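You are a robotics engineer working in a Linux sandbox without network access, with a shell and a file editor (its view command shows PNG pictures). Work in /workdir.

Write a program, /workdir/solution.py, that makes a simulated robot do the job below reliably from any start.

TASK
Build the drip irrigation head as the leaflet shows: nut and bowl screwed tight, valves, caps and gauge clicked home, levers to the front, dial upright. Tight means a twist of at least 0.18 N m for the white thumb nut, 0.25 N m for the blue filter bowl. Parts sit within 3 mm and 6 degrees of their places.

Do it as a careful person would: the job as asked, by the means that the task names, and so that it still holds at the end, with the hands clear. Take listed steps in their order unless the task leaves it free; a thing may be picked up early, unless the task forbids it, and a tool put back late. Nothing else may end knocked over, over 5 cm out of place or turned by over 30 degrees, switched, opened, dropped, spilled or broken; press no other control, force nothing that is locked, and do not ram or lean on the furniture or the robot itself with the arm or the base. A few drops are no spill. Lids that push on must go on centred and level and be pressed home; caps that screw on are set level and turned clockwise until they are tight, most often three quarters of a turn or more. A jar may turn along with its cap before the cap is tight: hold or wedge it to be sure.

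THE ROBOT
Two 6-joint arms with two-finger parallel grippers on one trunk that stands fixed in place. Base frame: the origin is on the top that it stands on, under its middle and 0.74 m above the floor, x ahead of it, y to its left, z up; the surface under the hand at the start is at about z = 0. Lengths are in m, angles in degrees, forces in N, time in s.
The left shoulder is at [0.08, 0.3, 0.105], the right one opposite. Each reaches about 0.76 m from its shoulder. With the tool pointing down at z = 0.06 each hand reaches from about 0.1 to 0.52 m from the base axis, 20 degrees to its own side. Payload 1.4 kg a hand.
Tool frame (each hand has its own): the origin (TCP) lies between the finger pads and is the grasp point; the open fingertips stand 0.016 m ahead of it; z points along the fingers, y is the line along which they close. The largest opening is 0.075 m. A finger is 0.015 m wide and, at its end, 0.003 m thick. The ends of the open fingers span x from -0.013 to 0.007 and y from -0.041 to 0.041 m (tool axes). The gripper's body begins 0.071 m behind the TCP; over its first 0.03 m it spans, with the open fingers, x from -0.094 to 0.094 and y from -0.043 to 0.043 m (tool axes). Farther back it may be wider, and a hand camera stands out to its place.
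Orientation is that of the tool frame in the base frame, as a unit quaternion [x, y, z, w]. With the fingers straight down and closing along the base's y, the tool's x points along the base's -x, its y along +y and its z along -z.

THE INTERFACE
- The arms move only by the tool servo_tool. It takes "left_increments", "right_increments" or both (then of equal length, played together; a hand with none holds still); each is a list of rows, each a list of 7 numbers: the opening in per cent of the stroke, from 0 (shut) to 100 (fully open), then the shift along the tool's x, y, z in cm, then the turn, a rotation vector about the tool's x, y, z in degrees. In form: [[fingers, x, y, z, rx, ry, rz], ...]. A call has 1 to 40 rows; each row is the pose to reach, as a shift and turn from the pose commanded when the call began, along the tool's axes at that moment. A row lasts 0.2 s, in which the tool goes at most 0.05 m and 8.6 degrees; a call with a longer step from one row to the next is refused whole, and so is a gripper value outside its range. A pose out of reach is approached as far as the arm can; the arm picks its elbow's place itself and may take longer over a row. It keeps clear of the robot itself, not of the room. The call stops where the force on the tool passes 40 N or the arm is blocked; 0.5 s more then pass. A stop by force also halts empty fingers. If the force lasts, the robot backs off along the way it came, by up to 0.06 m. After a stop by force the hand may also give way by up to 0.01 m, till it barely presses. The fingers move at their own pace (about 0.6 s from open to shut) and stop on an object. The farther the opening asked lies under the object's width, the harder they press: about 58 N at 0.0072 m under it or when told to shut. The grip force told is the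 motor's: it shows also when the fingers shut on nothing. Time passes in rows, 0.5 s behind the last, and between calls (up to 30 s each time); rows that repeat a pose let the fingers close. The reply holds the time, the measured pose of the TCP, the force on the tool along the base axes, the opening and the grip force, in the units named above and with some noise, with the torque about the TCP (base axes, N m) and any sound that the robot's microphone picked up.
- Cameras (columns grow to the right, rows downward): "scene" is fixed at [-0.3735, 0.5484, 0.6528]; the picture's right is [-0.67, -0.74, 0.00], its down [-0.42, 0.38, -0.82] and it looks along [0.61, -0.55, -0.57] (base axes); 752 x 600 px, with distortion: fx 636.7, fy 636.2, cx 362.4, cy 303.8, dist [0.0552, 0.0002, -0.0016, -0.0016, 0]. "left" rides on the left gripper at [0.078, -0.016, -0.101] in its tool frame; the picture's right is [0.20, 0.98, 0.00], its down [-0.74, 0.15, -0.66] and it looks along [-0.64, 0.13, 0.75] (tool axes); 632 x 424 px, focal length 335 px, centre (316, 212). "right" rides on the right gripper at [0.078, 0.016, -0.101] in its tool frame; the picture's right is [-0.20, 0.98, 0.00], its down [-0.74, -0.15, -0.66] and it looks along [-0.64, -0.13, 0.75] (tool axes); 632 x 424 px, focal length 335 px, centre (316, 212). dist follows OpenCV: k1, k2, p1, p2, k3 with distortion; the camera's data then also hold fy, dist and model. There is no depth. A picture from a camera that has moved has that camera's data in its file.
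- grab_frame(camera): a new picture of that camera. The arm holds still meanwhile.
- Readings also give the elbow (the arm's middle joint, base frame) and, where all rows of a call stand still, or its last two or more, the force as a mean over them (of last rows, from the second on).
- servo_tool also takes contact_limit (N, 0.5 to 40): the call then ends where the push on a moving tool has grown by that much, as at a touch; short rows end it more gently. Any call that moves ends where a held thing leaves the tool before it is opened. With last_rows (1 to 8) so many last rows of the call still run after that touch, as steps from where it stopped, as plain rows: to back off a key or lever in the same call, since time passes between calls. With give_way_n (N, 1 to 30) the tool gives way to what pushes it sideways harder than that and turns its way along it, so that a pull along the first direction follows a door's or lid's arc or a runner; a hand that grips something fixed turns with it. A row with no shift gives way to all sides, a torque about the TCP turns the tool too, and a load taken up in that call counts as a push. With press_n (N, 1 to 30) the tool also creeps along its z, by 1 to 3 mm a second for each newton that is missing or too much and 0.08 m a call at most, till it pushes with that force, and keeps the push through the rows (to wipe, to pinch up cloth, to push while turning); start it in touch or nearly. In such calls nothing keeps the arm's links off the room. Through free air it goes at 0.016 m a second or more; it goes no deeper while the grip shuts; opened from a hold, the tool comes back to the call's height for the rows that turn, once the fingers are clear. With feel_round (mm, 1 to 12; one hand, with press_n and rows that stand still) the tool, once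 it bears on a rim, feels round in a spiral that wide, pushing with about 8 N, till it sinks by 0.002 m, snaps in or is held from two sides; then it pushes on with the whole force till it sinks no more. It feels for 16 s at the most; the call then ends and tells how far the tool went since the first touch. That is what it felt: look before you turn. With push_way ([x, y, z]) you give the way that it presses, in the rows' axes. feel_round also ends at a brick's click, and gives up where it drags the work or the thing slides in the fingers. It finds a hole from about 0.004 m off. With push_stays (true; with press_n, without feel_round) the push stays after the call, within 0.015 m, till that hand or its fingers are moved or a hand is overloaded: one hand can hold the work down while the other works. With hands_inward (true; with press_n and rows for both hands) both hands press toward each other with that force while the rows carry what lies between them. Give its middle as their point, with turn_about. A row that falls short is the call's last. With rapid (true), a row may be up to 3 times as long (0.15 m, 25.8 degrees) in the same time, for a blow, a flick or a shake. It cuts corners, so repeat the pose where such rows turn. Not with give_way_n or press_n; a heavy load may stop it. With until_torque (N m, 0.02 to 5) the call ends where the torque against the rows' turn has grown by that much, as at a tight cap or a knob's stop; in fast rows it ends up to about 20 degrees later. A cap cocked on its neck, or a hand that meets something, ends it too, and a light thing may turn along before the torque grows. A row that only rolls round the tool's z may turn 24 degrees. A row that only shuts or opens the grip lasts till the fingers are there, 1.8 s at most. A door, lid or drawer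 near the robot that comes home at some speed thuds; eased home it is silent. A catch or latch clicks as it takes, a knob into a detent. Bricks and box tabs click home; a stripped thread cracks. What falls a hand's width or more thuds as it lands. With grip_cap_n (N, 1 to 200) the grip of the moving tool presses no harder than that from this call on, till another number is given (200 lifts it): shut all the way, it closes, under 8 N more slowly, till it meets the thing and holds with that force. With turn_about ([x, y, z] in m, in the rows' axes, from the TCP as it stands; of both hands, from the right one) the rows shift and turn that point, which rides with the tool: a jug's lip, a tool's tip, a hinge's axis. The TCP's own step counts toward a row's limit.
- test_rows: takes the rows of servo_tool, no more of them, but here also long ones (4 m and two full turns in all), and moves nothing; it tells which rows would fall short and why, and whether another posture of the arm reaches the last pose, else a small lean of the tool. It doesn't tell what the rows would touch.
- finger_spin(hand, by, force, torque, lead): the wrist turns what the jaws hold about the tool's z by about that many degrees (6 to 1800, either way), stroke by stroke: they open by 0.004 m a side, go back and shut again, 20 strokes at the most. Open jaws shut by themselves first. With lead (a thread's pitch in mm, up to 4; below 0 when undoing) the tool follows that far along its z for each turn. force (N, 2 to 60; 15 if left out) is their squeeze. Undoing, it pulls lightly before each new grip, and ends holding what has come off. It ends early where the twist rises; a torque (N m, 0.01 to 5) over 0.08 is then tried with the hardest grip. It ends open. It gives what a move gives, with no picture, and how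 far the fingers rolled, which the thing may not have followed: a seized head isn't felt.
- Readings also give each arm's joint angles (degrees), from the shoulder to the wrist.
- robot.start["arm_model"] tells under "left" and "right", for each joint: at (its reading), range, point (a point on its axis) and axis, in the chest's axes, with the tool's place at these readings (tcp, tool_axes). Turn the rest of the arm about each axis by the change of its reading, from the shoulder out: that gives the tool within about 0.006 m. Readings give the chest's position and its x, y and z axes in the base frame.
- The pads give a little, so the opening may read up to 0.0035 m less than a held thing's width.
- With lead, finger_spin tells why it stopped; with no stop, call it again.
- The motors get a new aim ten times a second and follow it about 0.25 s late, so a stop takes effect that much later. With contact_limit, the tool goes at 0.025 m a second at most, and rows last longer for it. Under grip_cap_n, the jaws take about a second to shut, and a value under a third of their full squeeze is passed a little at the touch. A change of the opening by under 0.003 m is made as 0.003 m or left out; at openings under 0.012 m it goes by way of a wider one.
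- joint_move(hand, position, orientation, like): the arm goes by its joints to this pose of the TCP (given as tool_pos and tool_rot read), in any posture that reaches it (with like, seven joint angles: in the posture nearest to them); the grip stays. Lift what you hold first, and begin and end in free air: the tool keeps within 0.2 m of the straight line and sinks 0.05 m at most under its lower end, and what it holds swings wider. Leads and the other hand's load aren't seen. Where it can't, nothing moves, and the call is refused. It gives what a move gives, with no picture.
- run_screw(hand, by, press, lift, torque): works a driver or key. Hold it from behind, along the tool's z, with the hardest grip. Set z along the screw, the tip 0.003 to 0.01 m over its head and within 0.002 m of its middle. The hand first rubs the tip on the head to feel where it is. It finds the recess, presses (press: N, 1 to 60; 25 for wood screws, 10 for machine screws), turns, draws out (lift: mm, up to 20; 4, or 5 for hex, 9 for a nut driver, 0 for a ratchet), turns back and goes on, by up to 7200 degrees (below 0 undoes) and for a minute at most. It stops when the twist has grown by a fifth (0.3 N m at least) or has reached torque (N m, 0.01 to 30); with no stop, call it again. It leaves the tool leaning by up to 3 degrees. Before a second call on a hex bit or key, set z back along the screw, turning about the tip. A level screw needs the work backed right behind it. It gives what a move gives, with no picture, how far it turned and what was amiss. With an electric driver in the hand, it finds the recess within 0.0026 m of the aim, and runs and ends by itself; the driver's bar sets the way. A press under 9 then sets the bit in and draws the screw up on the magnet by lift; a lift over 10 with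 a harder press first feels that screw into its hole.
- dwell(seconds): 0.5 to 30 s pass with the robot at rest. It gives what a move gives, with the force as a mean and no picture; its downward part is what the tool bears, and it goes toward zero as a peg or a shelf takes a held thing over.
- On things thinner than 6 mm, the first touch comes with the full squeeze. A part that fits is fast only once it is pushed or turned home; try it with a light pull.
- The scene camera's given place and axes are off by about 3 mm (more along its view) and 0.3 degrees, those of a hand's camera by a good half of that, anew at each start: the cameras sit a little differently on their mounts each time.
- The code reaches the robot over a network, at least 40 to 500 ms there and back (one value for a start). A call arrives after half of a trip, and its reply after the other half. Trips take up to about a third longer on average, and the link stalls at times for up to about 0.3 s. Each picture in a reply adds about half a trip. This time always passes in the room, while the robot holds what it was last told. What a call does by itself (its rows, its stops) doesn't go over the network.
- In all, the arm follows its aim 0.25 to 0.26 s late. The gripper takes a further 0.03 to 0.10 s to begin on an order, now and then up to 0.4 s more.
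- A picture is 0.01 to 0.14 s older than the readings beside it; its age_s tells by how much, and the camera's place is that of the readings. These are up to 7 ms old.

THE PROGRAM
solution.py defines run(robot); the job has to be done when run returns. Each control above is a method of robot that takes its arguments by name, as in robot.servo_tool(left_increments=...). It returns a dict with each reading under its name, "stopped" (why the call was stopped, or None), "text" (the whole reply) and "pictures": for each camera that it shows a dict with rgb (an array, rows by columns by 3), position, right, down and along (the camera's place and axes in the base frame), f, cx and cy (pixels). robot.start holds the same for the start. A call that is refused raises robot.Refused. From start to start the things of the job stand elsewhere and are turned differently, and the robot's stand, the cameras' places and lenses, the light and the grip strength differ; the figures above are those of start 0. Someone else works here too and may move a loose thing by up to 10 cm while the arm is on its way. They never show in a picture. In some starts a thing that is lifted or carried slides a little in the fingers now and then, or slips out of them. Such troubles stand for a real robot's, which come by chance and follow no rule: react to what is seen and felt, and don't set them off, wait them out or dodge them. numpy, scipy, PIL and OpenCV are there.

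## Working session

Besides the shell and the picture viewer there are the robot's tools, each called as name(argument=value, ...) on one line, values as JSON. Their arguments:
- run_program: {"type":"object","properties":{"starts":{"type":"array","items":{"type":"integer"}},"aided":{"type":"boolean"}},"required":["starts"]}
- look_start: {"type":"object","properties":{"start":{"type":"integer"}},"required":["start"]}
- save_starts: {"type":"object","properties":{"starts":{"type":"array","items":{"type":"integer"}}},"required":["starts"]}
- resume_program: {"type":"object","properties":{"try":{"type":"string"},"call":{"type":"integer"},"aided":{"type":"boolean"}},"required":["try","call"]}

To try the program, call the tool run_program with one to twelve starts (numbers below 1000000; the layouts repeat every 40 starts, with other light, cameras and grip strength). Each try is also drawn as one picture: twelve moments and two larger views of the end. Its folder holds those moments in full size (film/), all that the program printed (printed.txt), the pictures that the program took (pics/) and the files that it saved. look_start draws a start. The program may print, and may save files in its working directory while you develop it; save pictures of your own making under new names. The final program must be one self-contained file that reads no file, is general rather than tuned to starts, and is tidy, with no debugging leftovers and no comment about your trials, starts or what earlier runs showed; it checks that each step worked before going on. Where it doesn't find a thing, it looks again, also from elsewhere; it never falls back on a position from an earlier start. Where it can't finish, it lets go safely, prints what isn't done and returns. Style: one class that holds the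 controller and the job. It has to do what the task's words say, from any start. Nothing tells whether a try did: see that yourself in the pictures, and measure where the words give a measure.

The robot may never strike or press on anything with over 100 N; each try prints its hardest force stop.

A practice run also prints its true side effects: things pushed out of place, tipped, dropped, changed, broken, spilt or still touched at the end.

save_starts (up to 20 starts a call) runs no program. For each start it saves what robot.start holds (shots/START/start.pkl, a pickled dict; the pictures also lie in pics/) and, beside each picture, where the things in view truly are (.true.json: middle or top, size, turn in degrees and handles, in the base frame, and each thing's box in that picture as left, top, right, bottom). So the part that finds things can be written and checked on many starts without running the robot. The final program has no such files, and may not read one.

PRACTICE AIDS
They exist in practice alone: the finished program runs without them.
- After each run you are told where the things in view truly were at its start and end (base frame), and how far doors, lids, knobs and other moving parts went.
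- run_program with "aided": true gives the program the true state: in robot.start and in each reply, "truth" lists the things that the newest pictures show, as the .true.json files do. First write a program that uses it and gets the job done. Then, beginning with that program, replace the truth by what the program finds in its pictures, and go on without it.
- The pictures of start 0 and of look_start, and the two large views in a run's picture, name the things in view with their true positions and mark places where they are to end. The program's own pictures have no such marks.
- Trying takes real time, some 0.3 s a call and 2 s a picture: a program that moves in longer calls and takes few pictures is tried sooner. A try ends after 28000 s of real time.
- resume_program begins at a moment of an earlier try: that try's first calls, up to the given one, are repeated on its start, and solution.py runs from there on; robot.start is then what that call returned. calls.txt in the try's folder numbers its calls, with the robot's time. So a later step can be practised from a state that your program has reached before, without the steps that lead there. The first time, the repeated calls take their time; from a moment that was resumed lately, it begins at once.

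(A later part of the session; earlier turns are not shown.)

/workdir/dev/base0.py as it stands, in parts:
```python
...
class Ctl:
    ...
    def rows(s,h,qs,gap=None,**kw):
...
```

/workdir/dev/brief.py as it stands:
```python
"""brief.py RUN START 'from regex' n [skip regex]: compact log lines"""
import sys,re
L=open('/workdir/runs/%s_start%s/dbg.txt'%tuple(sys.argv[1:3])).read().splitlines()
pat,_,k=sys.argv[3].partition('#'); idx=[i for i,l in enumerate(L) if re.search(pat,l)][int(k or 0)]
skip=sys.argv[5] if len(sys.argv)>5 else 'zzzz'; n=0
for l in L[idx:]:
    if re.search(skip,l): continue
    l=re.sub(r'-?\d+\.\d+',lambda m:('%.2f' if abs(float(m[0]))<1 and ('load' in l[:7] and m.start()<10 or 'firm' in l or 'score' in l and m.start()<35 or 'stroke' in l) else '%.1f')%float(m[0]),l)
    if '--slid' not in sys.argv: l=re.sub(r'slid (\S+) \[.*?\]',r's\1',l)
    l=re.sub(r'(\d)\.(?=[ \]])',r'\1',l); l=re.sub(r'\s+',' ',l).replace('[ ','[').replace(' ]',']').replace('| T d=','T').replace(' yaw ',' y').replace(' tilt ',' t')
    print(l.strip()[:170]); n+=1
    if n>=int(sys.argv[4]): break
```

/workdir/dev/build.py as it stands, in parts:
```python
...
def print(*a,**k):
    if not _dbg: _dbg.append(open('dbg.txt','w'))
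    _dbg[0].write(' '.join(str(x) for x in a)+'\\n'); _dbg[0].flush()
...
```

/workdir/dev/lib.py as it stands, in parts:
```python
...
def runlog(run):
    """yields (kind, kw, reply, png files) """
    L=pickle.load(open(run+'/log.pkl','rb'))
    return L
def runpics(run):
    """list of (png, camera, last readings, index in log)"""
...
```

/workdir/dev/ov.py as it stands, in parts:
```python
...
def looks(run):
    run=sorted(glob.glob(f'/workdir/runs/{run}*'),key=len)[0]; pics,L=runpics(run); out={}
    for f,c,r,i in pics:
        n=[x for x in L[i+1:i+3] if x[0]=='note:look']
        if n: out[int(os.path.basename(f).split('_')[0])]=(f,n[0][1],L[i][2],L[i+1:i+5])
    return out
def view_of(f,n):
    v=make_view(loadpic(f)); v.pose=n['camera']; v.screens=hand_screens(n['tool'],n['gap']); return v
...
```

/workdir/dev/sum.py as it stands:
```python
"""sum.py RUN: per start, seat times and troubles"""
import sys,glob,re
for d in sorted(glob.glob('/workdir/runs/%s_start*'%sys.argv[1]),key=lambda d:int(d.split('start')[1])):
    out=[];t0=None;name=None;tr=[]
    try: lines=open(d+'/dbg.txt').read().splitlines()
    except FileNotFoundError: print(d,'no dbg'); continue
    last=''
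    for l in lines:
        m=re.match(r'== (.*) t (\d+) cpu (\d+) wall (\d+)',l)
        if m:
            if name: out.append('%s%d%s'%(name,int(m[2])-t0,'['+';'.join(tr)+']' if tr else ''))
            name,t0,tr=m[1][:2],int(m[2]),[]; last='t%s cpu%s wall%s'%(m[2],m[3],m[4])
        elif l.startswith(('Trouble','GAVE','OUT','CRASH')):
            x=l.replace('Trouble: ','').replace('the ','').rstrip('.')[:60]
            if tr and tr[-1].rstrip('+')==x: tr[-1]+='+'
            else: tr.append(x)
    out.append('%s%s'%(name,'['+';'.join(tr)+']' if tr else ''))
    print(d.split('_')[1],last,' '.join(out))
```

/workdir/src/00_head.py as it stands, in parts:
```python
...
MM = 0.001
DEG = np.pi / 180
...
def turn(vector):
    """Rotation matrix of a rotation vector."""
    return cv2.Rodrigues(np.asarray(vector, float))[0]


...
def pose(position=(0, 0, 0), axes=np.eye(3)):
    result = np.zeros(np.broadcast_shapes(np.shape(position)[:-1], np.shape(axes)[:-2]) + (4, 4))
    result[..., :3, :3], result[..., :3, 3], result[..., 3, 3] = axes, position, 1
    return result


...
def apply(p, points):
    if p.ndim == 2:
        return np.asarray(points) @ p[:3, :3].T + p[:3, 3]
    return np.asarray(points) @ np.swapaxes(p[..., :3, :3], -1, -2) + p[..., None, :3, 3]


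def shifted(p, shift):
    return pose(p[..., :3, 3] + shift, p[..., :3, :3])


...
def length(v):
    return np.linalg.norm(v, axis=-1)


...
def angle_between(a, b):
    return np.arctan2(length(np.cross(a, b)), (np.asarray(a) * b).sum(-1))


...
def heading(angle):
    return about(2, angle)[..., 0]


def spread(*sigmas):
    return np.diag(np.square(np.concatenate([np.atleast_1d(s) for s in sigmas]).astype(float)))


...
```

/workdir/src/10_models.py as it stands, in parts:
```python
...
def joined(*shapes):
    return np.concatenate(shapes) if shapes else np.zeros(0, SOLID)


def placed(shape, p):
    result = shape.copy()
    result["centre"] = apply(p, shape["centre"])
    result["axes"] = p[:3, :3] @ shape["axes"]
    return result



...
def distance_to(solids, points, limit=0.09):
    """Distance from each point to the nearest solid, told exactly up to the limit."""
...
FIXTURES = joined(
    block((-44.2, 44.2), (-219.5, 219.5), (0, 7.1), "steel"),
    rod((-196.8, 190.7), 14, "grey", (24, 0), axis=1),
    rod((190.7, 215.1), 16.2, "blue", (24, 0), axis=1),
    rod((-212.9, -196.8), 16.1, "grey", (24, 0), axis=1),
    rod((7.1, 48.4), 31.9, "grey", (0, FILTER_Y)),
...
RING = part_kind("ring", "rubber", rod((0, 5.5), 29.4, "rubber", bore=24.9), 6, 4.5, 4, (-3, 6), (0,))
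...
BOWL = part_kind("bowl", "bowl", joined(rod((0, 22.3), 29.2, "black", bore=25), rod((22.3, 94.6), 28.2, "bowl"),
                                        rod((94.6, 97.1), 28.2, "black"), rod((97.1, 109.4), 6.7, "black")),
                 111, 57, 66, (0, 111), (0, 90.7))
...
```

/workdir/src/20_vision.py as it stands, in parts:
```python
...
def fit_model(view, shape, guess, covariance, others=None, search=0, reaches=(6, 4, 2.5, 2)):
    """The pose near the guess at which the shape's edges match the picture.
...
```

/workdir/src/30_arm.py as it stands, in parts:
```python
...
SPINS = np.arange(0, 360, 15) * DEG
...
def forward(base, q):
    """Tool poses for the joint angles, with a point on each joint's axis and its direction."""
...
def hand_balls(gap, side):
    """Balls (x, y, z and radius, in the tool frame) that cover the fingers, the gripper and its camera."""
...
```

View /tmp/o.png

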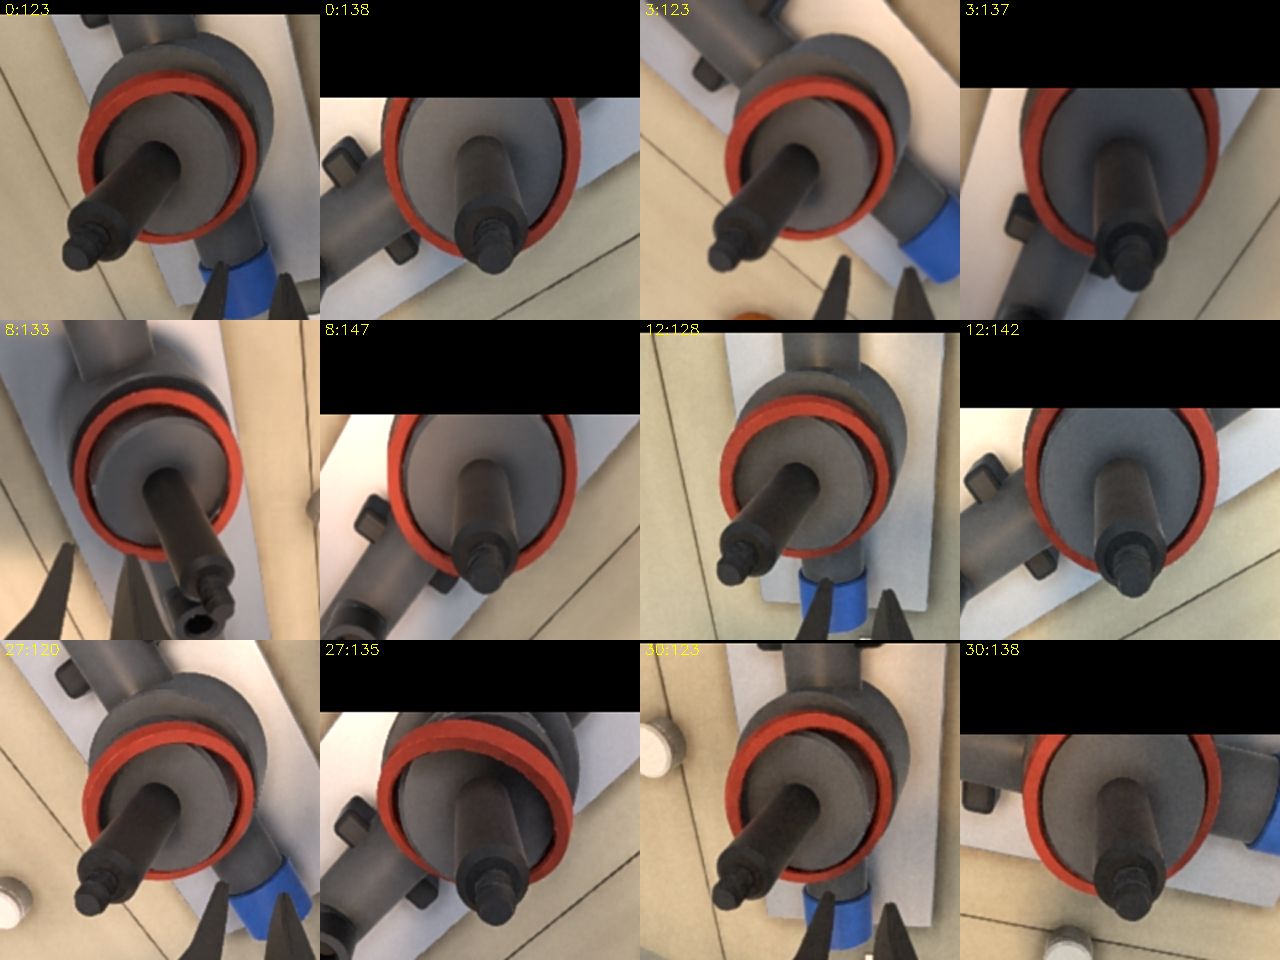

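```bash
cd /workdir/dev; cat > /tmp/r2.py <<'E'
import sys; sys.path.insert(0,'/workdir/dev')
from ov import *
import time
def find_ring(view, seat, others):
    guesses=[seat, shifted(seat,0.02*Z), shifted(seat,0.008*Z)]
    for high in heading(SPINS[::2]):
        for tilt,height,shift in ((12,66,0),(22,67,1.5),(31,67.5,4),(10,58,0)):
            guesses.append(pose(seat[:3,3]*[1,1,0]+MM*(height*Z-shift*high),turn(tilt*DEG*np.cross(high,Z)))@pose(-RING.middle))
    doubt=spread(np.array([1.2,1.2,2])*MM,np.array([4,4,0.01])*DEG)
    rough=sorted((fit_model(view,RING.shape,g,doubt,others,0,(4,)) for g in guesses),key=lambda f:-f.score)
    fits=[fit_model(view,RING.shape,f.pose,doubt,others,0,(3,2,2)) for f in rough[:6]]
    return sorted(fits,key=lambda f:-f.score)
for s in (0,1,3,6,8,9,12,21,27,30,35):
    Ls=looks('027_start%d'%s); ks=sorted(Ls)
    for k in (ks[-3],ks[-2],ks[-1]):
        f,n,rep,_=Ls[k]; v=view_of(f,n); seat=n['bench']@pose([0,0.135,0.05])
        t0=time.time(); fits=find_ring(v,seat,joined(placed(FIXTURES,n['bench']),n['robot']))
        T=[t for t in rep['truth'] if 'ring' in t['name']]
        def d(f):
            c=(apply(f.pose,RING.middle)-seat[:3,3]*[1,1,0])/MM; a=f.pose[:3,2]
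            return '%.2f n%d t%.0f hi%.0f z%.1f off%.1f'%(f.score,f.count,np.arccos(a[2])/DEG,np.arctan2(-a[1],-a[0])/DEG,c[2],length(c[:2]))
        other=[x for x in fits if angle_between(x.pose[:3,2],fits[0].pose[:3,2])>6*DEG]
        print(s,k,d(fits[0]),'|',d(other[0]) if other else '', '| T',(T[0]['tilt'],T[0]['centre'][2]) if T else None,'tool',(np.arctan2(*(n['tool'][:3,3]-seat[:3,3])[1::-1])/DEG).round(),'%.1fs'%(time.time()-t0))
E
OMP_NUM_THREADS=1 python3 /tmp/r2.py
```

```text
0 123 0.82 n169 t28 hi-45 z66.3 off3.5 | 0.40 n155 t26 hi-75 z62.5 off4.2 | T (30, 0.067) tool 142.0 0.3s
0 126 0.77 n139 t29 hi-40 z67.0 off3.5 | 0.74 n110 t13 hi21 z67.8 off3.0 | T (30, 0.067) tool -44.0 0.3s
0 138 0.79 n104 t13 hi29 z64.8 off0.5 | 0.70 n131 t20 hi-53 z64.4 off0.9 | T (14, 0.065) tool -45.0 0.3s
1 136 0.84 n173 t31 hi-54 z67.5 off5.1 | 0.38 n163 t24 hi64 z65.0 off2.2 | T (32, 0.068) tool 129.0 0.3s
1 139 0.76 n124 t31 hi-58 z69.2 off5.3 | 0.71 n98 t7 hi57 z68.6 off4.1 | T (32, 0.068) tool -51.0 0.2s
1 151 0.72 n128 t12 hi25 z66.6 off0.7 | 0.69 n139 t21 hi-58 z65.4 off0.4 | T (12, 0.067) tool -54.0 0.3s
3 123 0.87 n170 t29 hi-69 z67.2 off4.2 |  | T (30, 0.067) tool 119.0 0.3s
3 126 0.81 n125 t30 hi-64 z67.1 off3.9 | 0.77 n108 t19 hi-25 z68.9 off4.5 | T (30, 0.067) tool -75.0 0.2s
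3 137 0.76 n111 t16 hi-163 z68.2 off1.1 |  | T (13, 0.066) tool -76.0 0.2s
6 141 0.83 n180 t27 hi-64 z67.6 off3.8 |  | T (28, 0.068) tool 106.0 0.3s
6 143 0.85 n51 t13 hi-52 z64.7 off1.2 | 0.82 n84 t28 hi-60 z67.0 off3.1 | T (28, 0.068) tool -47.0 0.2s
6 159 0.75 n124 t29 hi-61 z66.3 off3.5 | 0.72 n99 t18 hi4 z66.8 off2.5 | T (30, 0.067) tool -58.0 0.2s
8 133 0.83 n183 t27 hi-58 z69.1 off3.3 | 0.78 n192 t22 hi-70 z67.6 off2.5 | T (23, 0.068) tool 145.0 0.3s
8 136 0.80 n103 t18 hi-13 z69.9 off3.1 | 0.79 n106 t19 hi-79 z69.8 off3.1 | T (23, 0.068) tool -65.0 0.2s
8 147 0.83 n134 t18 hi-14 z69.4 off1.6 | 0.74 n128 t12 hi-103 z69.9 off1.3 | T (13, 0.067) tool -61.0 0.2s
9 133 0.86 n196 t28 hi25 z68.4 off4.3 | 0.76 n195 t21 hi19 z67.2 off3.8 | T (30, 0.068) tool -124.0 0.3s
9 135 0.83 n90 t23 hi43 z69.5 off4.7 | 0.82 n98 t30 hi32 z68.4 off4.1 | T (30, 0.068) tool 32.0 0.2s
9 148 0.75 n93 t9 hi119 z65.8 off0.0 |  | T (11, 0.066) tool 34.0 0.2s
12 128 0.83 n164 t21 hi-37 z67.7 off2.0 |  | T (22, 0.067) tool 160.0 0.3s
12 131 0.78 n103 t16 hi26 z70.2 off2.7 | 0.78 n117 t18 hi-55 z68.5 off2.2 | T (22, 0.067) tool -46.0 0.2s
12 142 0.74 n107 t12 hi52 z65.8 off0.7 |  | T (12, 0.066) tool -45.0 0.2s
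21 123 0.87 n166 t33 hi-33 z67.7 off5.9 | 0.42 n140 t20 hi78 z63.1 off1.3 | T (33, 0.068) tool 134.0 0.3s
21 125 0.81 n122 t24 hi-39 z68.4 off6.1 | 0.76 n88 t5 hi35 z67.6 off4.4 | T (33, 0.068) tool -25.0 0.2s
21 137 0.78 n96 t5 hi48 z56.0 off1.0 | 0.71 n112 t16 hi-42 z57.1 off1.5 | T (0, 0.053) tool -31.0 0.3s
27 120 0.84 n162 t30 hi-63 z67.5 off4.3 |  | T (31, 0.068) tool 136.0 0.3s
27 123 0.78 n114 t30 hi-61 z67.5 off4.1 | 0.70 n93 t9 hi16 z65.6 off2.2 | T (31, 0.068) tool -55.0 0.2s
27 135 0.82 n167 t32 hi106 z67.5 off5.4 | 0.33 n141 t14 hi-75 z65.4 off0.2 | T (33, 0.068) tool -57.0 0.3s
30 123 0.82 n168 t28 hi-4 z67.5 off3.7 |  | T (29, 0.068) tool 166.0 0.3s
30 125 0.86 n107 t21 hi-7 z68.5 off4.0 | 0.79 n112 t28 hi13 z66.7 off3.2 | T (29, 0.068) tool -1.0 0.2s
30 138 0.81 n109 t12 hi-125 z66.4 off0.5 |  | T (11, 0.067) tool -2.0 0.2s
35 119 0.80 n175 t32 hi-76 z68.4 off5.6 | 0.52 n183 t27 hi-68 z66.5 off4.5 | T (32, 0.068) tool 117.0 0.3s
35 122 0.76 n86 t5 hi30 z69.0 off4.3 | 0.76 n116 t26 hi-80 z69.2 off6.1 | T (32, 0.068) tool -79.0 0.2s
35 134 0.24 n112 t31 hi-119 z65.2 off7.0 | 0.15 n133 t32 hi-92 z65.9 off5.3 | T (35, 0.067) tool -82.0 0.3s
```

```bash
cd /workdir/dev; cat ../runs/027_start14/dbg.txt | head -8 | cut -c1-150; python3 - <<'E'
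import pickle
L=pickle.load(open('/workdir/runs/027_start14/log.pkl','rb'))
last=None
for n,k,r in L:
    if r.get('truth'):
        c=[(t['name'],t['centre'],t['tilt']) for t in r['truth'] if 'ring' in t['name'] or 'bowl' in t['name']]
        if c!=last and len(c)==2: print(r.get('t'),n,c,r.get('heard')); last=c
E
ls ../runs/027_start14/pics | tail -4; python3 -c "
import sys; sys.path.insert(0,'.')
from ov import *
print(sorted(looks('027_start14')))"
```

```text
bench 0.70 283 leaflet 1.34 [ 0.55 -0.35] 5.5
    look right score 0.40 n 66 reach 8 surprise 1.1 moved [0. 0. 0. 0. 0. 0.]
    look right score 0.00 n 0 reach 6 surprise 0.0 moved [0. 0. 0. 0. 0. 0.]
    look right score 0.00 n 0 reach 11 surprise 0.0 moved [ 0. -0.  0.  0.  0.  0.]
  seen ring q 0.6 turn_known True | T d=[ 3. -5.  5.] yaw -93 tilt 29 z -3
CRASH Traceback (most recent call last):
  File "solution.py", line 2240, in go
    part=seat.part=A.choose_part(seat); A.pick_up(part,A.reach_for(part,seat)); arm=A.busy
0.0 start [('red sealing ring', [0.25, 0.02, 0.015], 0), ('blue filter bowl', [0.41, 0.003, 0.056], 0)] None
83.6 servo_tool [('red sealing ring', [0.253, 0.015, 0.02], 29), ('blue filter bowl', [0.302, -0.013, 0.03], 89)] None
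051_right.json
051_right.png
053_right.json
053_right.png
[9, 11, 14, 16, 20, 23, 25, 28, 30, 33, 35, 38, 40, 43, 46, 48, 51, 53]
```

```bash
cd /workdir/dev; OMP_NUM_THREADS=1 python3 ov.py /tmp/o.png 2 1 027_start14:51,53o
```

```text
(no output)
```

View /tmp/o.png

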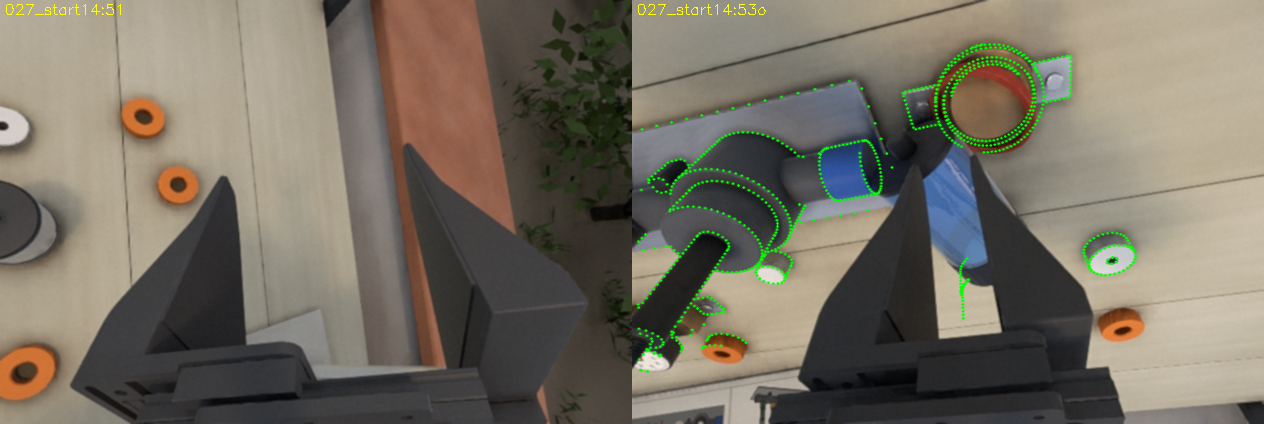

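```bash
cd /workdir/dev; cat > /tmp/r3.py <<'E'
import sys; sys.path.insert(0,'/workdir/dev')
from ov import *
np.set_printoptions(precision=3,suppress=True,linewidth=200)
L=runlog('/workdir/runs/027_start14')
idx=[i for i,(n,k,r) in enumerate(L) if r.get('t',0)>74]
for i in range(idx[0]-3,len(L)):
    n,k,r=L[i]
    if n=='note:look': print('look',[(a,P[:3,3]) for a,P,_ in k['parts'] if a=='bowl'])
    if n=='servo_tool':
        a=[x for x in k if 'incr' in x][0]; rows=np.array(k[a]); print(r['t'],a,len(rows),r['right_tool_pos'],r['right_ft_force'],r.get('heard'),[t['centre'] for t in r['truth'] if 'bowl' in t['name']]); last=(r,rows)
        if r['t']>83:
            print(rows[::3])
E
OMP_NUM_THREADS=1 python3 /tmp/r3.py; ls ../runs/027_start14/film
```

```text
look [('bowl', array([ 0.407,  0.006, -0.   ]))]
79.0 right_increments 27 [0.5516, -0.0149, 0.2989] [-7.8, -1.9, -4.6] None [[0.41, 0.003, 0.056]]
look [('bowl', array([ 0.407,  0.006, -0.   ]))]
83.6 right_increments 16 [0.2495, 0.0021, 0.0937] [2.6, 2.0, 1.6] None [[0.302, -0.013, 0.03]]
[[ 29.333   0.836  -2.647   1.358   3.693  -1.45   -3.361]
 [ 29.333   3.035 -11.195   4.01   15.643  -4.921 -15.036]
 [ 29.333   4.511 -20.059   4.38   28.621  -6.83  -28.91 ]
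 [ 29.333   5.024 -28.397   2.53   42.332  -6.972 -44.658]
 [ 29.333   4.518 -35.391  -1.165  56.578  -5.244 -61.89 ]
 [ 29.333   4.145 -37.305  -2.703  61.428  -4.244 -67.889]]
look [('bowl', array([ 0.407,  0.006, -0.   ]))]
00_0s.png
01_6s.png
02_8s.png
03_22s.png
04_30s.png
05_35s.png
06_42s.png
07_48s.png
08_56s.png
09_68s.png
10_79s.png
11_84s.png
```

```bash
cd /workdir/dev; cat >> /tmp/r3.py <<'E'
aims=[k for n,k,r in L if n=='note:aim'][-2:]
base=np.array([0.08-0.0,-0.3,0.0]); 
S=L[0][2]; sh=np.array(S['arm_model']['right']['point']); base=np.array(S['chest position'])+np.r_[sh[0,:2],sh[1,2]]
T0=forward(base,aims[0]['aim'])[0]; rows=last[1]
bowl=placed(BOWL.shape,pose([0.41,0.003,0]))
for row in rows:
    T=T0@pose(row[1:4]/100,turn(row[4:]*DEG)); b=hand_balls(0.022,-1); c=apply(T,b[:,:3]); d=distance_to(bowl,c,0.2)-b[:,3]
    print(T[:3,3],'z',T[:3,2],'x',T[:3,0],'%.3f'%d.min(),b[d.argmin()]/MM)
E
OMP_NUM_THREADS=1 python3 /tmp/r3.py | tail -16
```

```text
[0.541 0.001 0.282] z [ 0.431  0.696 -0.575] x [-0.504  0.714  0.486] 0.164 [ -44.    0. -110.   36.]
[0.521 0.015 0.262] z [ 0.393  0.671 -0.629] x [-0.542  0.721  0.431] 0.164 [ -44.    0. -110.   36.]
[0.501 0.027 0.242] z [ 0.354  0.641 -0.681] x [-0.585  0.72   0.374] 0.140 [ -5.  -12.5  12.5   1.5]
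[0.479 0.036 0.223] z [ 0.313  0.606 -0.731] x [-0.632  0.708  0.316] 0.115 [ -5.  -12.5  12.5   1.5]
[0.455 0.043 0.204] z [ 0.273  0.565 -0.778] x [-0.681  0.685  0.258] 0.091 [ -5.  -12.5  12.5   1.5]
[0.432 0.048 0.187] z [ 0.234  0.519 -0.822] x [-0.732  0.65   0.202] 0.070 [ -5.  -12.5  12.5   1.5]
[0.407 0.05  0.17 ] z [ 0.196  0.468 -0.862] x [-0.783  0.603  0.15 ] 0.053 [-10.  -13.    5.    2.5]
[0.382 0.049 0.154] z [ 0.16   0.412 -0.897] x [-0.833  0.544  0.101] 0.044 [ -5.  -12.5  12.5   1.5]
[0.358 0.046 0.14 ] z [ 0.128  0.351 -0.928] x [-0.879  0.473  0.058] 0.041 [-10.  -13.    5.    2.5]
[0.334 0.04  0.127] z [ 0.099  0.286 -0.953] x [-0.921  0.39   0.021] 0.046 [-17.  -14.   -4.    3.5]
[0.31  0.033 0.116] z [ 0.076  0.218 -0.973] x [-0.955  0.297 -0.008] 0.057 [-26.  -15.5 -18.    5. ]
[0.288 0.023 0.106] z [ 0.057  0.147 -0.988] x [-0.98   0.196 -0.028] 0.068 [-36.  -18.5 -34.    8. ]
[0.267 0.011 0.097] z [ 0.045  0.073 -0.996] x [-0.995  0.088 -0.038] 0.078 [-79.   0. -82.  16.]
[ 0.247 -0.003  0.09 ] z [ 0.038 -0.001 -0.999] x [-0.999 -0.025 -0.038] 0.082 [-79.   0. -82.  16.]
[ 0.247 -0.003  0.09 ] z [ 0.038 -0.001 -0.999] x [-0.999 -0.025 -0.038] 0.082 [-79.   0. -82.  16.]
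[ 0.247 -0.003  0.09 ] z [ 0.038 -0.001 -0.999] x [-0.999 -0.025 -0.038] 0.082 [-79.   0. -82.  16.]
```

View /workdir/runs/027_start14/film/11_84s.png

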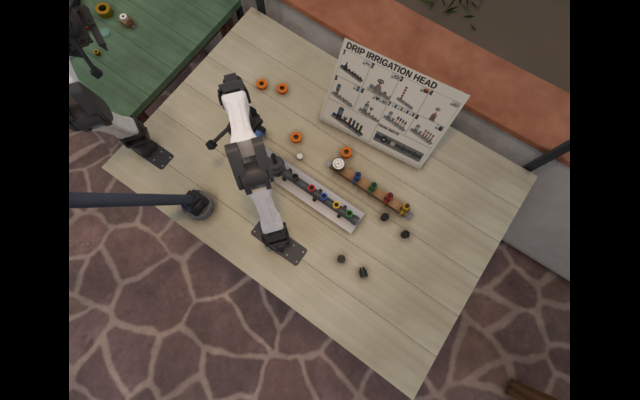

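```bash
cd /workdir; python3 dev/sum.py 026 | sed -E 's/ri[0-9]+\[[^]]*\]/ri[..]/' | cut -c1-700
```

```text
start40 t727 cpu81 wall664 ri[..] pa214[left arm fell short;pack does not sit right++;pack does not come down to its place;GAVE UP pack;pack cannot be put in its place as it is held+++] en[pack cannot be put in its place as it is held+++]
start42 t1686 cpu60 wall2653 ri[..] pa49 pa50 pa53 pa48 nu415 bo268[bowl is not where it was seen] ga80[gauge is not where it was seen+] ca56 re57 bl51 ye50 gr44 he197[head does not go in] he[head does not go in;OUT OF TIME]
start44 t707 cpu70 wall649 ri[..] pa251[pack does not sit right;pack does not come down to its place;pack does not sit right;pack does not come down to its place+;GAVE UP pack;pack cannot be put in its place as it is held+++] en[pack cannot be put in its place as it is held+++]
start50 t1847 cpu75 wall2655 ri[..] pa49 pa41 pa56 pa52 nu323 bo224 ga145 ca151[cap cannot be put in its place as it is held+;cap does not come down to its place+;right arm fell short;GAVE UP cap] re45 bl43 ye37 gr42 he125 he150[head does not sit right] he123 he[OUT OF TIME]
start53 t89 cpu13 wall95 ri[CRASH Traceback (most recent call last):]
start56 t1592 cpu58 wall2755 ri51 pa50 pa38 pa51 pa47 nu316 bo200 ga38 ca92[left arm fell short;cap cannot be put in its place as it is held+;cap is not where it was seen] re46 bl38 ye59 gr58 he53 he358[head does not go in+;GAVE UP head] he[head does not go in+;OUT OF TIME]
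start59 t1640 cpu58 wall2825 ri40 pa43 pa36 pa47 pa38 nu299 bo193 ga78 ca44 re44 bl40 ye153 gr43 he275[head does not go in+] he106 he101[head is not where it was seen] he[head does not go in;OUT OF TIME]
start62 t1897 cpu75 wall3321 ri43 pa52 pa48 pa53 pa46 nu338 bo221 ga55 ca61 re48 bl47 ye46 gr48 he65 he71 he136[fingers stand on something at head++++;GAVE UP head] he428[fingers stand on something at head++;head does not go in+;GAVE UP head] en
start67 t1807 cpu61 wall3422 ri43 pa52 pa44 pa50 pa46 nu340 bo259[bowl is not where it was seen] ga48 ca42 re53 bl50 ye43 gr91 he66 he42 he47 he403[head does not sit right;head did not click home;head does not go in+;GAVE UP head] en
start68 t1416 cpu43 wall2052 ri[..] pa56 pa45 pa53 pa48 nu338 bo229 ga53 ca114 re77 bl54 ye48 gr47 he[head does not go in++;GAVE UP head;right arm was held up on its way;OUT OF TIME]
start73 t1684 cpu71 wall2365 ri[..] pa119[pack does not sit right;left arm fell short] pa40 pa45 pa38 nu335 bo242 ga123[gauge cannot be put in its place as it is held+] ca51 re58 bl41 ye50 gr35 he47 he66 he45 he108[fingers stand on something at head;head is not where it was seen;left arm was held up on its way;fingers did not close on head (gap 25 mm);right arm fell short;GAVE UP head] en
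start78 t1889 cpu122 wall2896 ri[..] pa41 pa41 pa49 pa44 nu322 bo247 ga165[gauge cannot be put in its place as it is held+;gauge is not where it was seen;fingers stand on something at gauge] ca53 re52 bl36 ye41 gr33 he308[head does not go in+] he[OUT OF TIME]
```

```bash
cd /workdir; python3 dev/brief.py 026 44 '== nut' 75 'zzz' | cut -c1-130
```

```text
Traceback (most recent call last):
  File "/workdir/dev/brief.py", line 4, in <module>
    pat,_,k=sys.argv[3].partition('#'); idx=[i for i,l in enumerate(L) if re.search(pat,l)][int(k or 0)]
                                            ~~~~~~~~~~~~~~~~~~~~~~~~~~~~~~~~~~~~~~~~~~~~~~~^^^^^^^^^^^^^
IndexError: list index out of range
```

```bash
cd /workdir; python3 dev/brief.py 026 56 '== nut' 200 'zzz' | awk '/== gauge/{exit} {print}' | sed -E 's/\[[^]]*\] T/T/' | cut -c1-110
```

```text
== nut t 334 cpu 22 wall 312
look left score 0.00 n 0 reach 6 surprise 0.0 moved [-0 0 0 0 0 0]
seen nut q 4.0 turn_known True T[1 0 1] y-58 t0 z 0
plan left 1.8 lean 10 change [2.7 -0.2 4.5 0.5 -0.5 -0.2]
at grasp [-0.7 -0.7 -2.0 -0.1 -0.2 -0.5]
load 0.67 1.8 [0.8 0.2 -0.7 -0.1 -1.2 0.0] s0.7 T[1 1 -1] y-58 t1 z 157
to final [271.6 362.8 135] lean 9
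load 0.64 1.6 [0.8 0.2 -0.5 -0.1 -1.0 0.0] s0.7 T[0 -0 -1] y-58 t3 z 145
over rim 138 [-0.4 0.1 11.2 0.9 -3.1 -0.5]
sunk 0 [-0.3 -0.1 0.9 0.1 -0.7 -0.4] 6.0 T[0 0 0] y-58 t0 z 135
sunk 3 [-0.5 -0.1 0.7 0.2 -0.8 -0.3] 8.9 T[0 0 0] y-58 t0 z 135
sunk 8 [-0.6 -0.3 0.3 0.2 -0.8 -0.3] 11.3 T[0 0 0] y-58 t0 z 135
load 0.70 2.7 [0.7 0.1 -0.6 -0.1 -2.6 0.0] s0.7 T[0 1 -1] y-58 t3 z 139
over rim 138 [0.0 -0.3 6.4 1.7 -3.5 -0.2]
sunk 0 [-0.8 -0.8 1.2 0.1 -0.4 -0.6] -4.1 T[0 0 0] y-57 t0 z 135
down [-0.8 -0.8 1.2 0.1 -0.4 -0.6] -1.3 T[0 0 0] y-57 t0 z 135
stroke left 17 8 lean 0
stroke at 16 sunk 0.80 0.07 T[0 0 6] y62 t0 z 135
stroke at 16 sunk 1.6 0.10 T[0 0 5] y-178 t0 z 134
stroke at 16 sunk 2.4 0.06 T[0 0 5] y-58 t0 z 133
stroke at 16 sunk 3.2 0.10 T[0 0 5] y62 t0 z 132
stroke at 16 sunk 4.0 0.06 T[0 0 4] y-179 t0 z 131
stroke at 16 sunk 4.8 0.07 T[0 0 3] y-60 t0 z 130
stroke at 16 sunk 5.6 0.06 T[0 0 2] y60 t0 z 130
stroke at 16 sunk 6.4 0.08 T[0 0 1] y179 t0 z 129
! 619.9 stopped in row 29 (left hand): the torque grew by the amount asked; the commanded pose is now the meas
stroke at 16 sunk 7.2 0.01 T[0 0 -1] y-59 t0 z 128
firm 3 0.31 [-0.16 0.62 -0.46 -0.06 -0.06 -0.64]
firm 6 0.41 [-0.48 1.1 -0.64 -0.20 -0.46 -2.7]
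firm 9 0.44 [-0.15 0.68 -0.46 -0.23 -0.31 -5.8]
stroke at 0 sunk 7.2 0.44 T[0 0 -1] y-64 t0 z 128
inspect nut score 0.87 n 101 True T[0 0 -1] y-64 t0 z 128
== bowl t 650 cpu 24 wall 805
look left score 0.00 n 0 reach 6 surprise 0.0 moved [-0 -0 0 0 0 0]
seen bowl q 2.2 turn_known True T[-0 1 1] y-113 t0 z 0
plan left 1.1 lean 20 change [-3.5 0.3 -1.0 -0.2 1.2 0.5]
at grasp [0.3 -1.0 0.1 -0.1 -0.3 -0.2]
load 0.68 2.5 [0.9 0.9 -0.8 -0.6 -0.4 0.2] s0.7 T[1 0 -1] y-112 t1 z 159
to final [271.6 362.8 65] lean 20
over rim 143 [0.1 -0 83.0 1.2 -2.1 -0.2]
sunk 0 [-0.9 -1.1 68.5 -0.2 -0.2 -0.1] -0.2 T[0 -1 68] y-113 t1 z 133
over rim 128 [-1.1 0.3 67.4 0.5 -2.4 0.2]
sunk 0 [-0.7 -0.2 49.3 -0.2 -0.4 0.3] 0.4 T[0 0 49] y-112 t1 z 113
load 0.63 2.4 [0.8 0.9 -0.7 -0.6 -0.5 0.2] s0.7 T[1 1 -1] y-113 t2 z 74
over rim 72 [-0.3 0.1 10.6 0.6 -2.5 -0.0]
sunk 0 [-0.6 -0.9 -0.1 0.0 -0.3 0.4] 3.5 T[0 0 1] y-112 t0 z 65
down [-0.6 -0.9 -0.1 0.0 -0.3 0.4] 4.8 T[0 0 1] y-112 t0 z 65
stroke left 17 8 lean 0
stroke at 16 sunk 2.0 0.10 T[0 0 7] y10 t0 z 63
stroke at 16 sunk 4.0 0.10 T[0 0 6] y131 t0 z 61
stroke at 16 sunk 6.0 0.09 T[0 0 4] y-108 t0 z 59
stroke at 16 sunk 8.0 0.10 T[0 0 2] y12 t0 z 57
! 823.0 stopped in row 39 (left hand): the torque grew by the amount asked; the commanded pose is now the meas
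stroke at 9 sunk 9.1 -0.01 T[0 0 -1] y-117 t0 z 56
firm 3 0.41 [0.08 0.07 -0.40 0.02 0.03 -0.24]
firm 6 0.79 [0.34 -0.30 -0.40 -0.62 -0.08 -1.9]
stroke at 0 sunk 9.1 0.79 T[0 0 -1] y-118 t0 z 56
inspect bowl score 0.70 n 265 True T[0 0 -1] y-118 t0 z 56Exception ignored on flushing sys.stdout:
BrokenPipeError: [Errno 32] Broken pipe
```

```bash
cd /workdir; cat dev/calls.py | head -20; python3 dev/calls.py 026_start56 440 480 | cut -c1-160
```

```text
"""calls.py RUN t0 t1: the calls of a run in that span of robot time"""
import sys,glob,pickle,numpy as np
np.set_printoptions(precision=1,suppress=True,linewidth=200)
L=pickle.load(open(glob.glob('/workdir/runs/%s*/log.pkl'%sys.argv[1])[0],'rb')); t0,t1=map(float,sys.argv[2:4]); t=0; out=[]
for i,(n,kw,r) in enumerate(L):
    if 't' in r:
        if t0<=r['t']<=t1:
            k=[k for k in kw if k.endswith('increments')]
            s='%s%d:%.1f'%(n[0],len(kw[k[0]]) if k else 0,r['t']-t)
            if len(sys.argv)>4 and k:
                a=[x[1] for x in L[i+1:i+2] if x[0]=='note:aim'][0]; nm=k[0].split('_')[0]
                s='%.1f %s q %s lag %s F %s T %s gap %.1f\n'%(r['t'],s,a['q']*57.296,(a['aim']-a['q'])*57.296,r[nm+'_ft_force'],r[nm+'_wrist_torque'][2],r[nm+'_finger_gap']*1e3)
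            out.append(s)
        t=r['t']
    elif n=='grab_frame' and t0<=t<=t1: out.append('LOOK')
print(' '.join(out))
s39:8.6 s3:1.3 s5:2.6 s38:12.4 s4:1.5 s39:8.6 s5:2.5
```

```bash
cd /workdir; python3 dev/brief.py 026 62 '== head#2' 14 | cut -c1-150; echo; python3 dev/brief.py 026 73 '== head#3' 26 | cut -c1-150
```

```text
== head t 1333 cpu 44 wall 2036
look right score 0.00 n 0 reach 6 surprise 0.0 moved [0 -0 -0 0 0 0]
seen head q 3.2 turn_known False T[-0 0 -1] y-143 t90 z 0
plan right 8.7 lean 44 change [0.4 0.2 0.0 -2.0 -7.7 -0.7]
at grasp [-3.6 2.7 25.9 -7.3 7.7 7.4]
Trouble: the fingers stand on something at the head.
look right score 0.00 n 0 reach 6 surprise 0.0 moved [-0 0 -0 0 0 0]
seen head q 3.1 turn_known False T[0 1 0] y-143 t90 z 0
plan right 11.9 lean 44 change [0.4 0.9 -2.1 -1.6 -4.8 0.9]
at grasp [-0.1 -0.8 4.4 -0.4 -2.5 0.7]
Trouble: the fingers stand on something at the head.
look right score 0.00 n 0 reach 6 surprise 0.0 moved [0 0 -0 0 0 0]
seen head q 3.3 turn_known False T[-0 1 -0] y-143 t90 z 0
plan right 14.8 lean 44 change [-0.8 -0.4 -3.5 -1.8 -4.1 -0.4]

== head t 1576 cpu 55 wall 2268
look right score 0.47 n 128 reach 6 surprise 3.5 moved [1.2 -2 -1.8 -0.4 0 -0.1]
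seen head q 3.0 turn_known False T[1 3 0] y132 t90 z 0
plan right 8.4 lean 44 change [-4.7 -0.3 -4.0 -0.8 1.1 0.6]
! 1596.2 stopped in row 9 (right hand): the force on the tool passed its limit at 46 N (the readings are from after the stop); the commanded pose is n
at grasp [15.6 1.1 48.9 14.4 13.4 -14.4]
Trouble: the fingers stand on something at the head.
seen head q 0.6 turn_known False T[13 57 0] y-32 t89 z -6
Trouble: the head is not where it was seen.
Trouble: the left arm was held up on its way.
seen head q 2.6 turn_known False T[0 4 -1] y-32 t89 z -6
plan right 17.0 lean 8 change [-6.8 2.4 -13.5 -3.5 1.0 -0.8]
at grasp [0.5 -1.1 -0.2 0.3 -1.6 0.2]
Trouble: the fingers did not close on the head (gap 25 mm).
Trouble: the right arm fell short.
GAVE UP head
== end t 1684 cpu 71 wall 2365
```

```bash
cd /workdir; python3 dev/calls.py 026_start62 1333 1372 v | cut -c1-170; python3 dev/calls.py 026_start73 1585 1600 v | cut -c1-170; cd dev; python3 -c "
from ov import *
for r,t in (('026_start62',1333),('026_start73',1576)):
    print([(k,round(v[2].get('t',0))) for k,v in looks(r).items()][-60:][:0])
    pics,L=runpics(glob.glob('/workdir/runs/'+r)[0]); print([(os.path.basename(f),x['t']) for f,c,x,i in pics if t<x['t']<t+45])"
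```

```text
1338.1 s15:5.3 q [  9.1  20.  110.9  84.4  20.9 -14.8] lag [ 0.1  0.7  0.3 -0.5  0.4 -0.7] F [0.2, -0.1, 1.3] T -0.07 gap 40.9
 LOOK 1342.0 s9:3.9 q [  6.9  25.5 115.6  78.2  20.  -18.9] lag [ 0.4  0.6  0.5 -0.7  0.5  0.4] F [-0.4, -0.7, 1.5] T 0.0 gap 40.9
 1343.6 s4:1.6 q [  7.2  28.8 115.6  77.4  20.9 -18.2] lag [ 0.2  1.9  0.5 -2.1 -0.4 -0.3] F [-2.9, 1.3, 8.8] T 0.18 gap 40.7
 1345.5 s5:1.9 q [  8.   30.  114.9  78.7  22.3 -17. ] lag [ 0.   2.6  1.2 -4.2 -1.8 -1.5] F [-2.2, 1.0, 13.5] T 0.21 gap 40.7
 1347.6 s6:2.1 q [  8.8  31.2 114.1  80.3  23.6 -16.7] lag [ 0.2  4.   2.  -4.6 -3.1 -1.8] F [1.5, 1.2, 18.6] T -0.13 gap 40.9
 1349.1 s3:1.5 q [  9.6  32.1 113.7  81.8  24.9 -16.5] lag [ 0.6  3.1  2.4  0.4 -4.4 -2. ] F [4.9, -1.3, 12.6] T -0.41 gap 41.2
 1350.5 s3:1.4 q [ 10.5  32.5 113.9  82.6  25.7 -16.1] lag [ 0.9  2.7  2.2  0.8 -5.2 -2.4] F [5.4, -3.6, 11.7] T -0.5 gap 41.2
 1351.9 s3:1.4 q [ 11.1  32.7 113.9  83.2  25.7 -16. ] lag [ 1.6  2.5  2.2  0.9 -5.2 -2.5] F [3.2, -4.4, 8.7] T -0.3 gap 41.0
 1353.3 s3:1.4 q [ 12.8  32.8 114.3  84.4  25.4 -15.9] lag [ 0.9  2.4  1.8 -0.2 -4.9 -2.6] F [4.1, -3.7, 9.6] T -0.44 gap 41.2
 1358.2 s20:4.9 q [ 18.1  12.  117.1  83.7  31.   -2.5] lag [ 0.3 -0.8  0.3 -0.5  0.5  0.6] F [4.6, -0.2, 0.4] T 0.0 gap 40.9
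 1360.6 s6:2.4 q [  9.2  22.5 110.2  85.4  20.6 -15.9] lag [-0.1  0.8 -0.9  1.1 -1.  -0.7] F [-3.6, -0.4, -0.3] T 0.02 gap 40.9
 LOOK 1364.5 s9:3.9 q [  6.6  26.  117.   77.2  19.6 -18.8] lag [ 0.3  0.7  0.5 -0.7  0.3  0.2] F [0.2, 0.2, 1.9] T 0.0 gap 40.9
 1366.0 s3:1.5 q [  6.4  26.1 117.2  76.   19.6 -18.8] lag [-0.   0.5  0.4 -0.7  0.3  0.2] F [0.1, 1.4, 2.4] T -0.03 gap 40.9
 1367.5 s3:1.5 q [  6.6  26.3 117.2  75.   19.6 -18.8] lag [ 0.1  0.4  0.3 -0.8  0.3  0.2] F [-1.1, 0.3, 0.6] T -0.03 gap 40.9
 1369.2 s4:1.7 q [  6.4  27.  117.2  74.4  19.7 -18.8] lag [-0.   1.3  0.4 -1.1  0.2  0.2] F [-1.7, 0.5, 5.2] T 0.14 gap 40.7
 1370.8 s4:1.6 q [  6.8  27.2 117.2  74.5  20.3 -18.4] lag [ 0.1  1.8  0.4 -1.6 -0.4 -0.2] F [-2.5, 1.4, 7.9] T 0.23 gap 40.7

1588.2 s9:3.9 q [ -5.1   9.  138.7  64.7 -28.   29.2] lag [ 0.1  0.6  0.8 -0.7  0.7  0.2] F [-0.8, -1.7, 1.8] T 0.02 gap 40.9
 1589.6 s3:1.4 q [ -5.9   9.5 138.7  64.7 -28.   29.2] lag [-0.9  0.1  0.8  0.7  0.7  0.2] F [-0.4, 1.6, 0.9] T 0.04 gap 40.9
 1591.6 s6:2.0 q [ -6.7  14.6 137.8  65.4 -29.4  28.6] lag [-0.6  3.   1.7 -4.8  2.1  0.8] F [-0.6, -1.6, 17.7] T -0.12 gap 40.7
 1593.8 s7:2.2 q [ -8.7  18.9 136.6  68.3 -32.5  26.6] lag [-0.1  4.6  2.9 -7.4  5.2  2.8] F [1.9, -6.3, 29.2] T -0.5 gap 40.6
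 1596.2 s10:2.4 q [-12.7  24.4 134.1  74.6 -39.2  22. ] lag [ -0.3   8.6   5.4 -11.5  11.9   7.4] F [1.8, -4.4, 3.2] T -0.2 gap 40.8
 1597.7 s3:1.5 q [-13.   24.3 134.1  74.7 -39.3  22. ] lag [-1.   0.1 -0.   1.2  0.1  0. ] F [3.3, -0.9, 3.0] T 0.1 gap 41.0
 1599.0 s3:1.3 q [-13.6  24.3 134.4  74.9 -39.5  22.3] lag [-1.6  0.1 -0.3  2.2  0.3 -0.3] F [2.3, 2.6, 1.4] T 0.15 gap 41.0

[]
[('632_right.png', 1338.1), ('644_right.png', 1360.6)]
[]
[('781_right.png', 1576.4), ('783_right.png', 1584.3), ('795_right.png', 1609.9), ('798_right.png', 1617.1)]
```

```bash
cd /workdir/dev; OMP_NUM_THREADS=1 python3 ov.py /tmp/o.png 2 1 026_start62:632o,644o 026_start73:783o,795o
```

```text
(no output)
```

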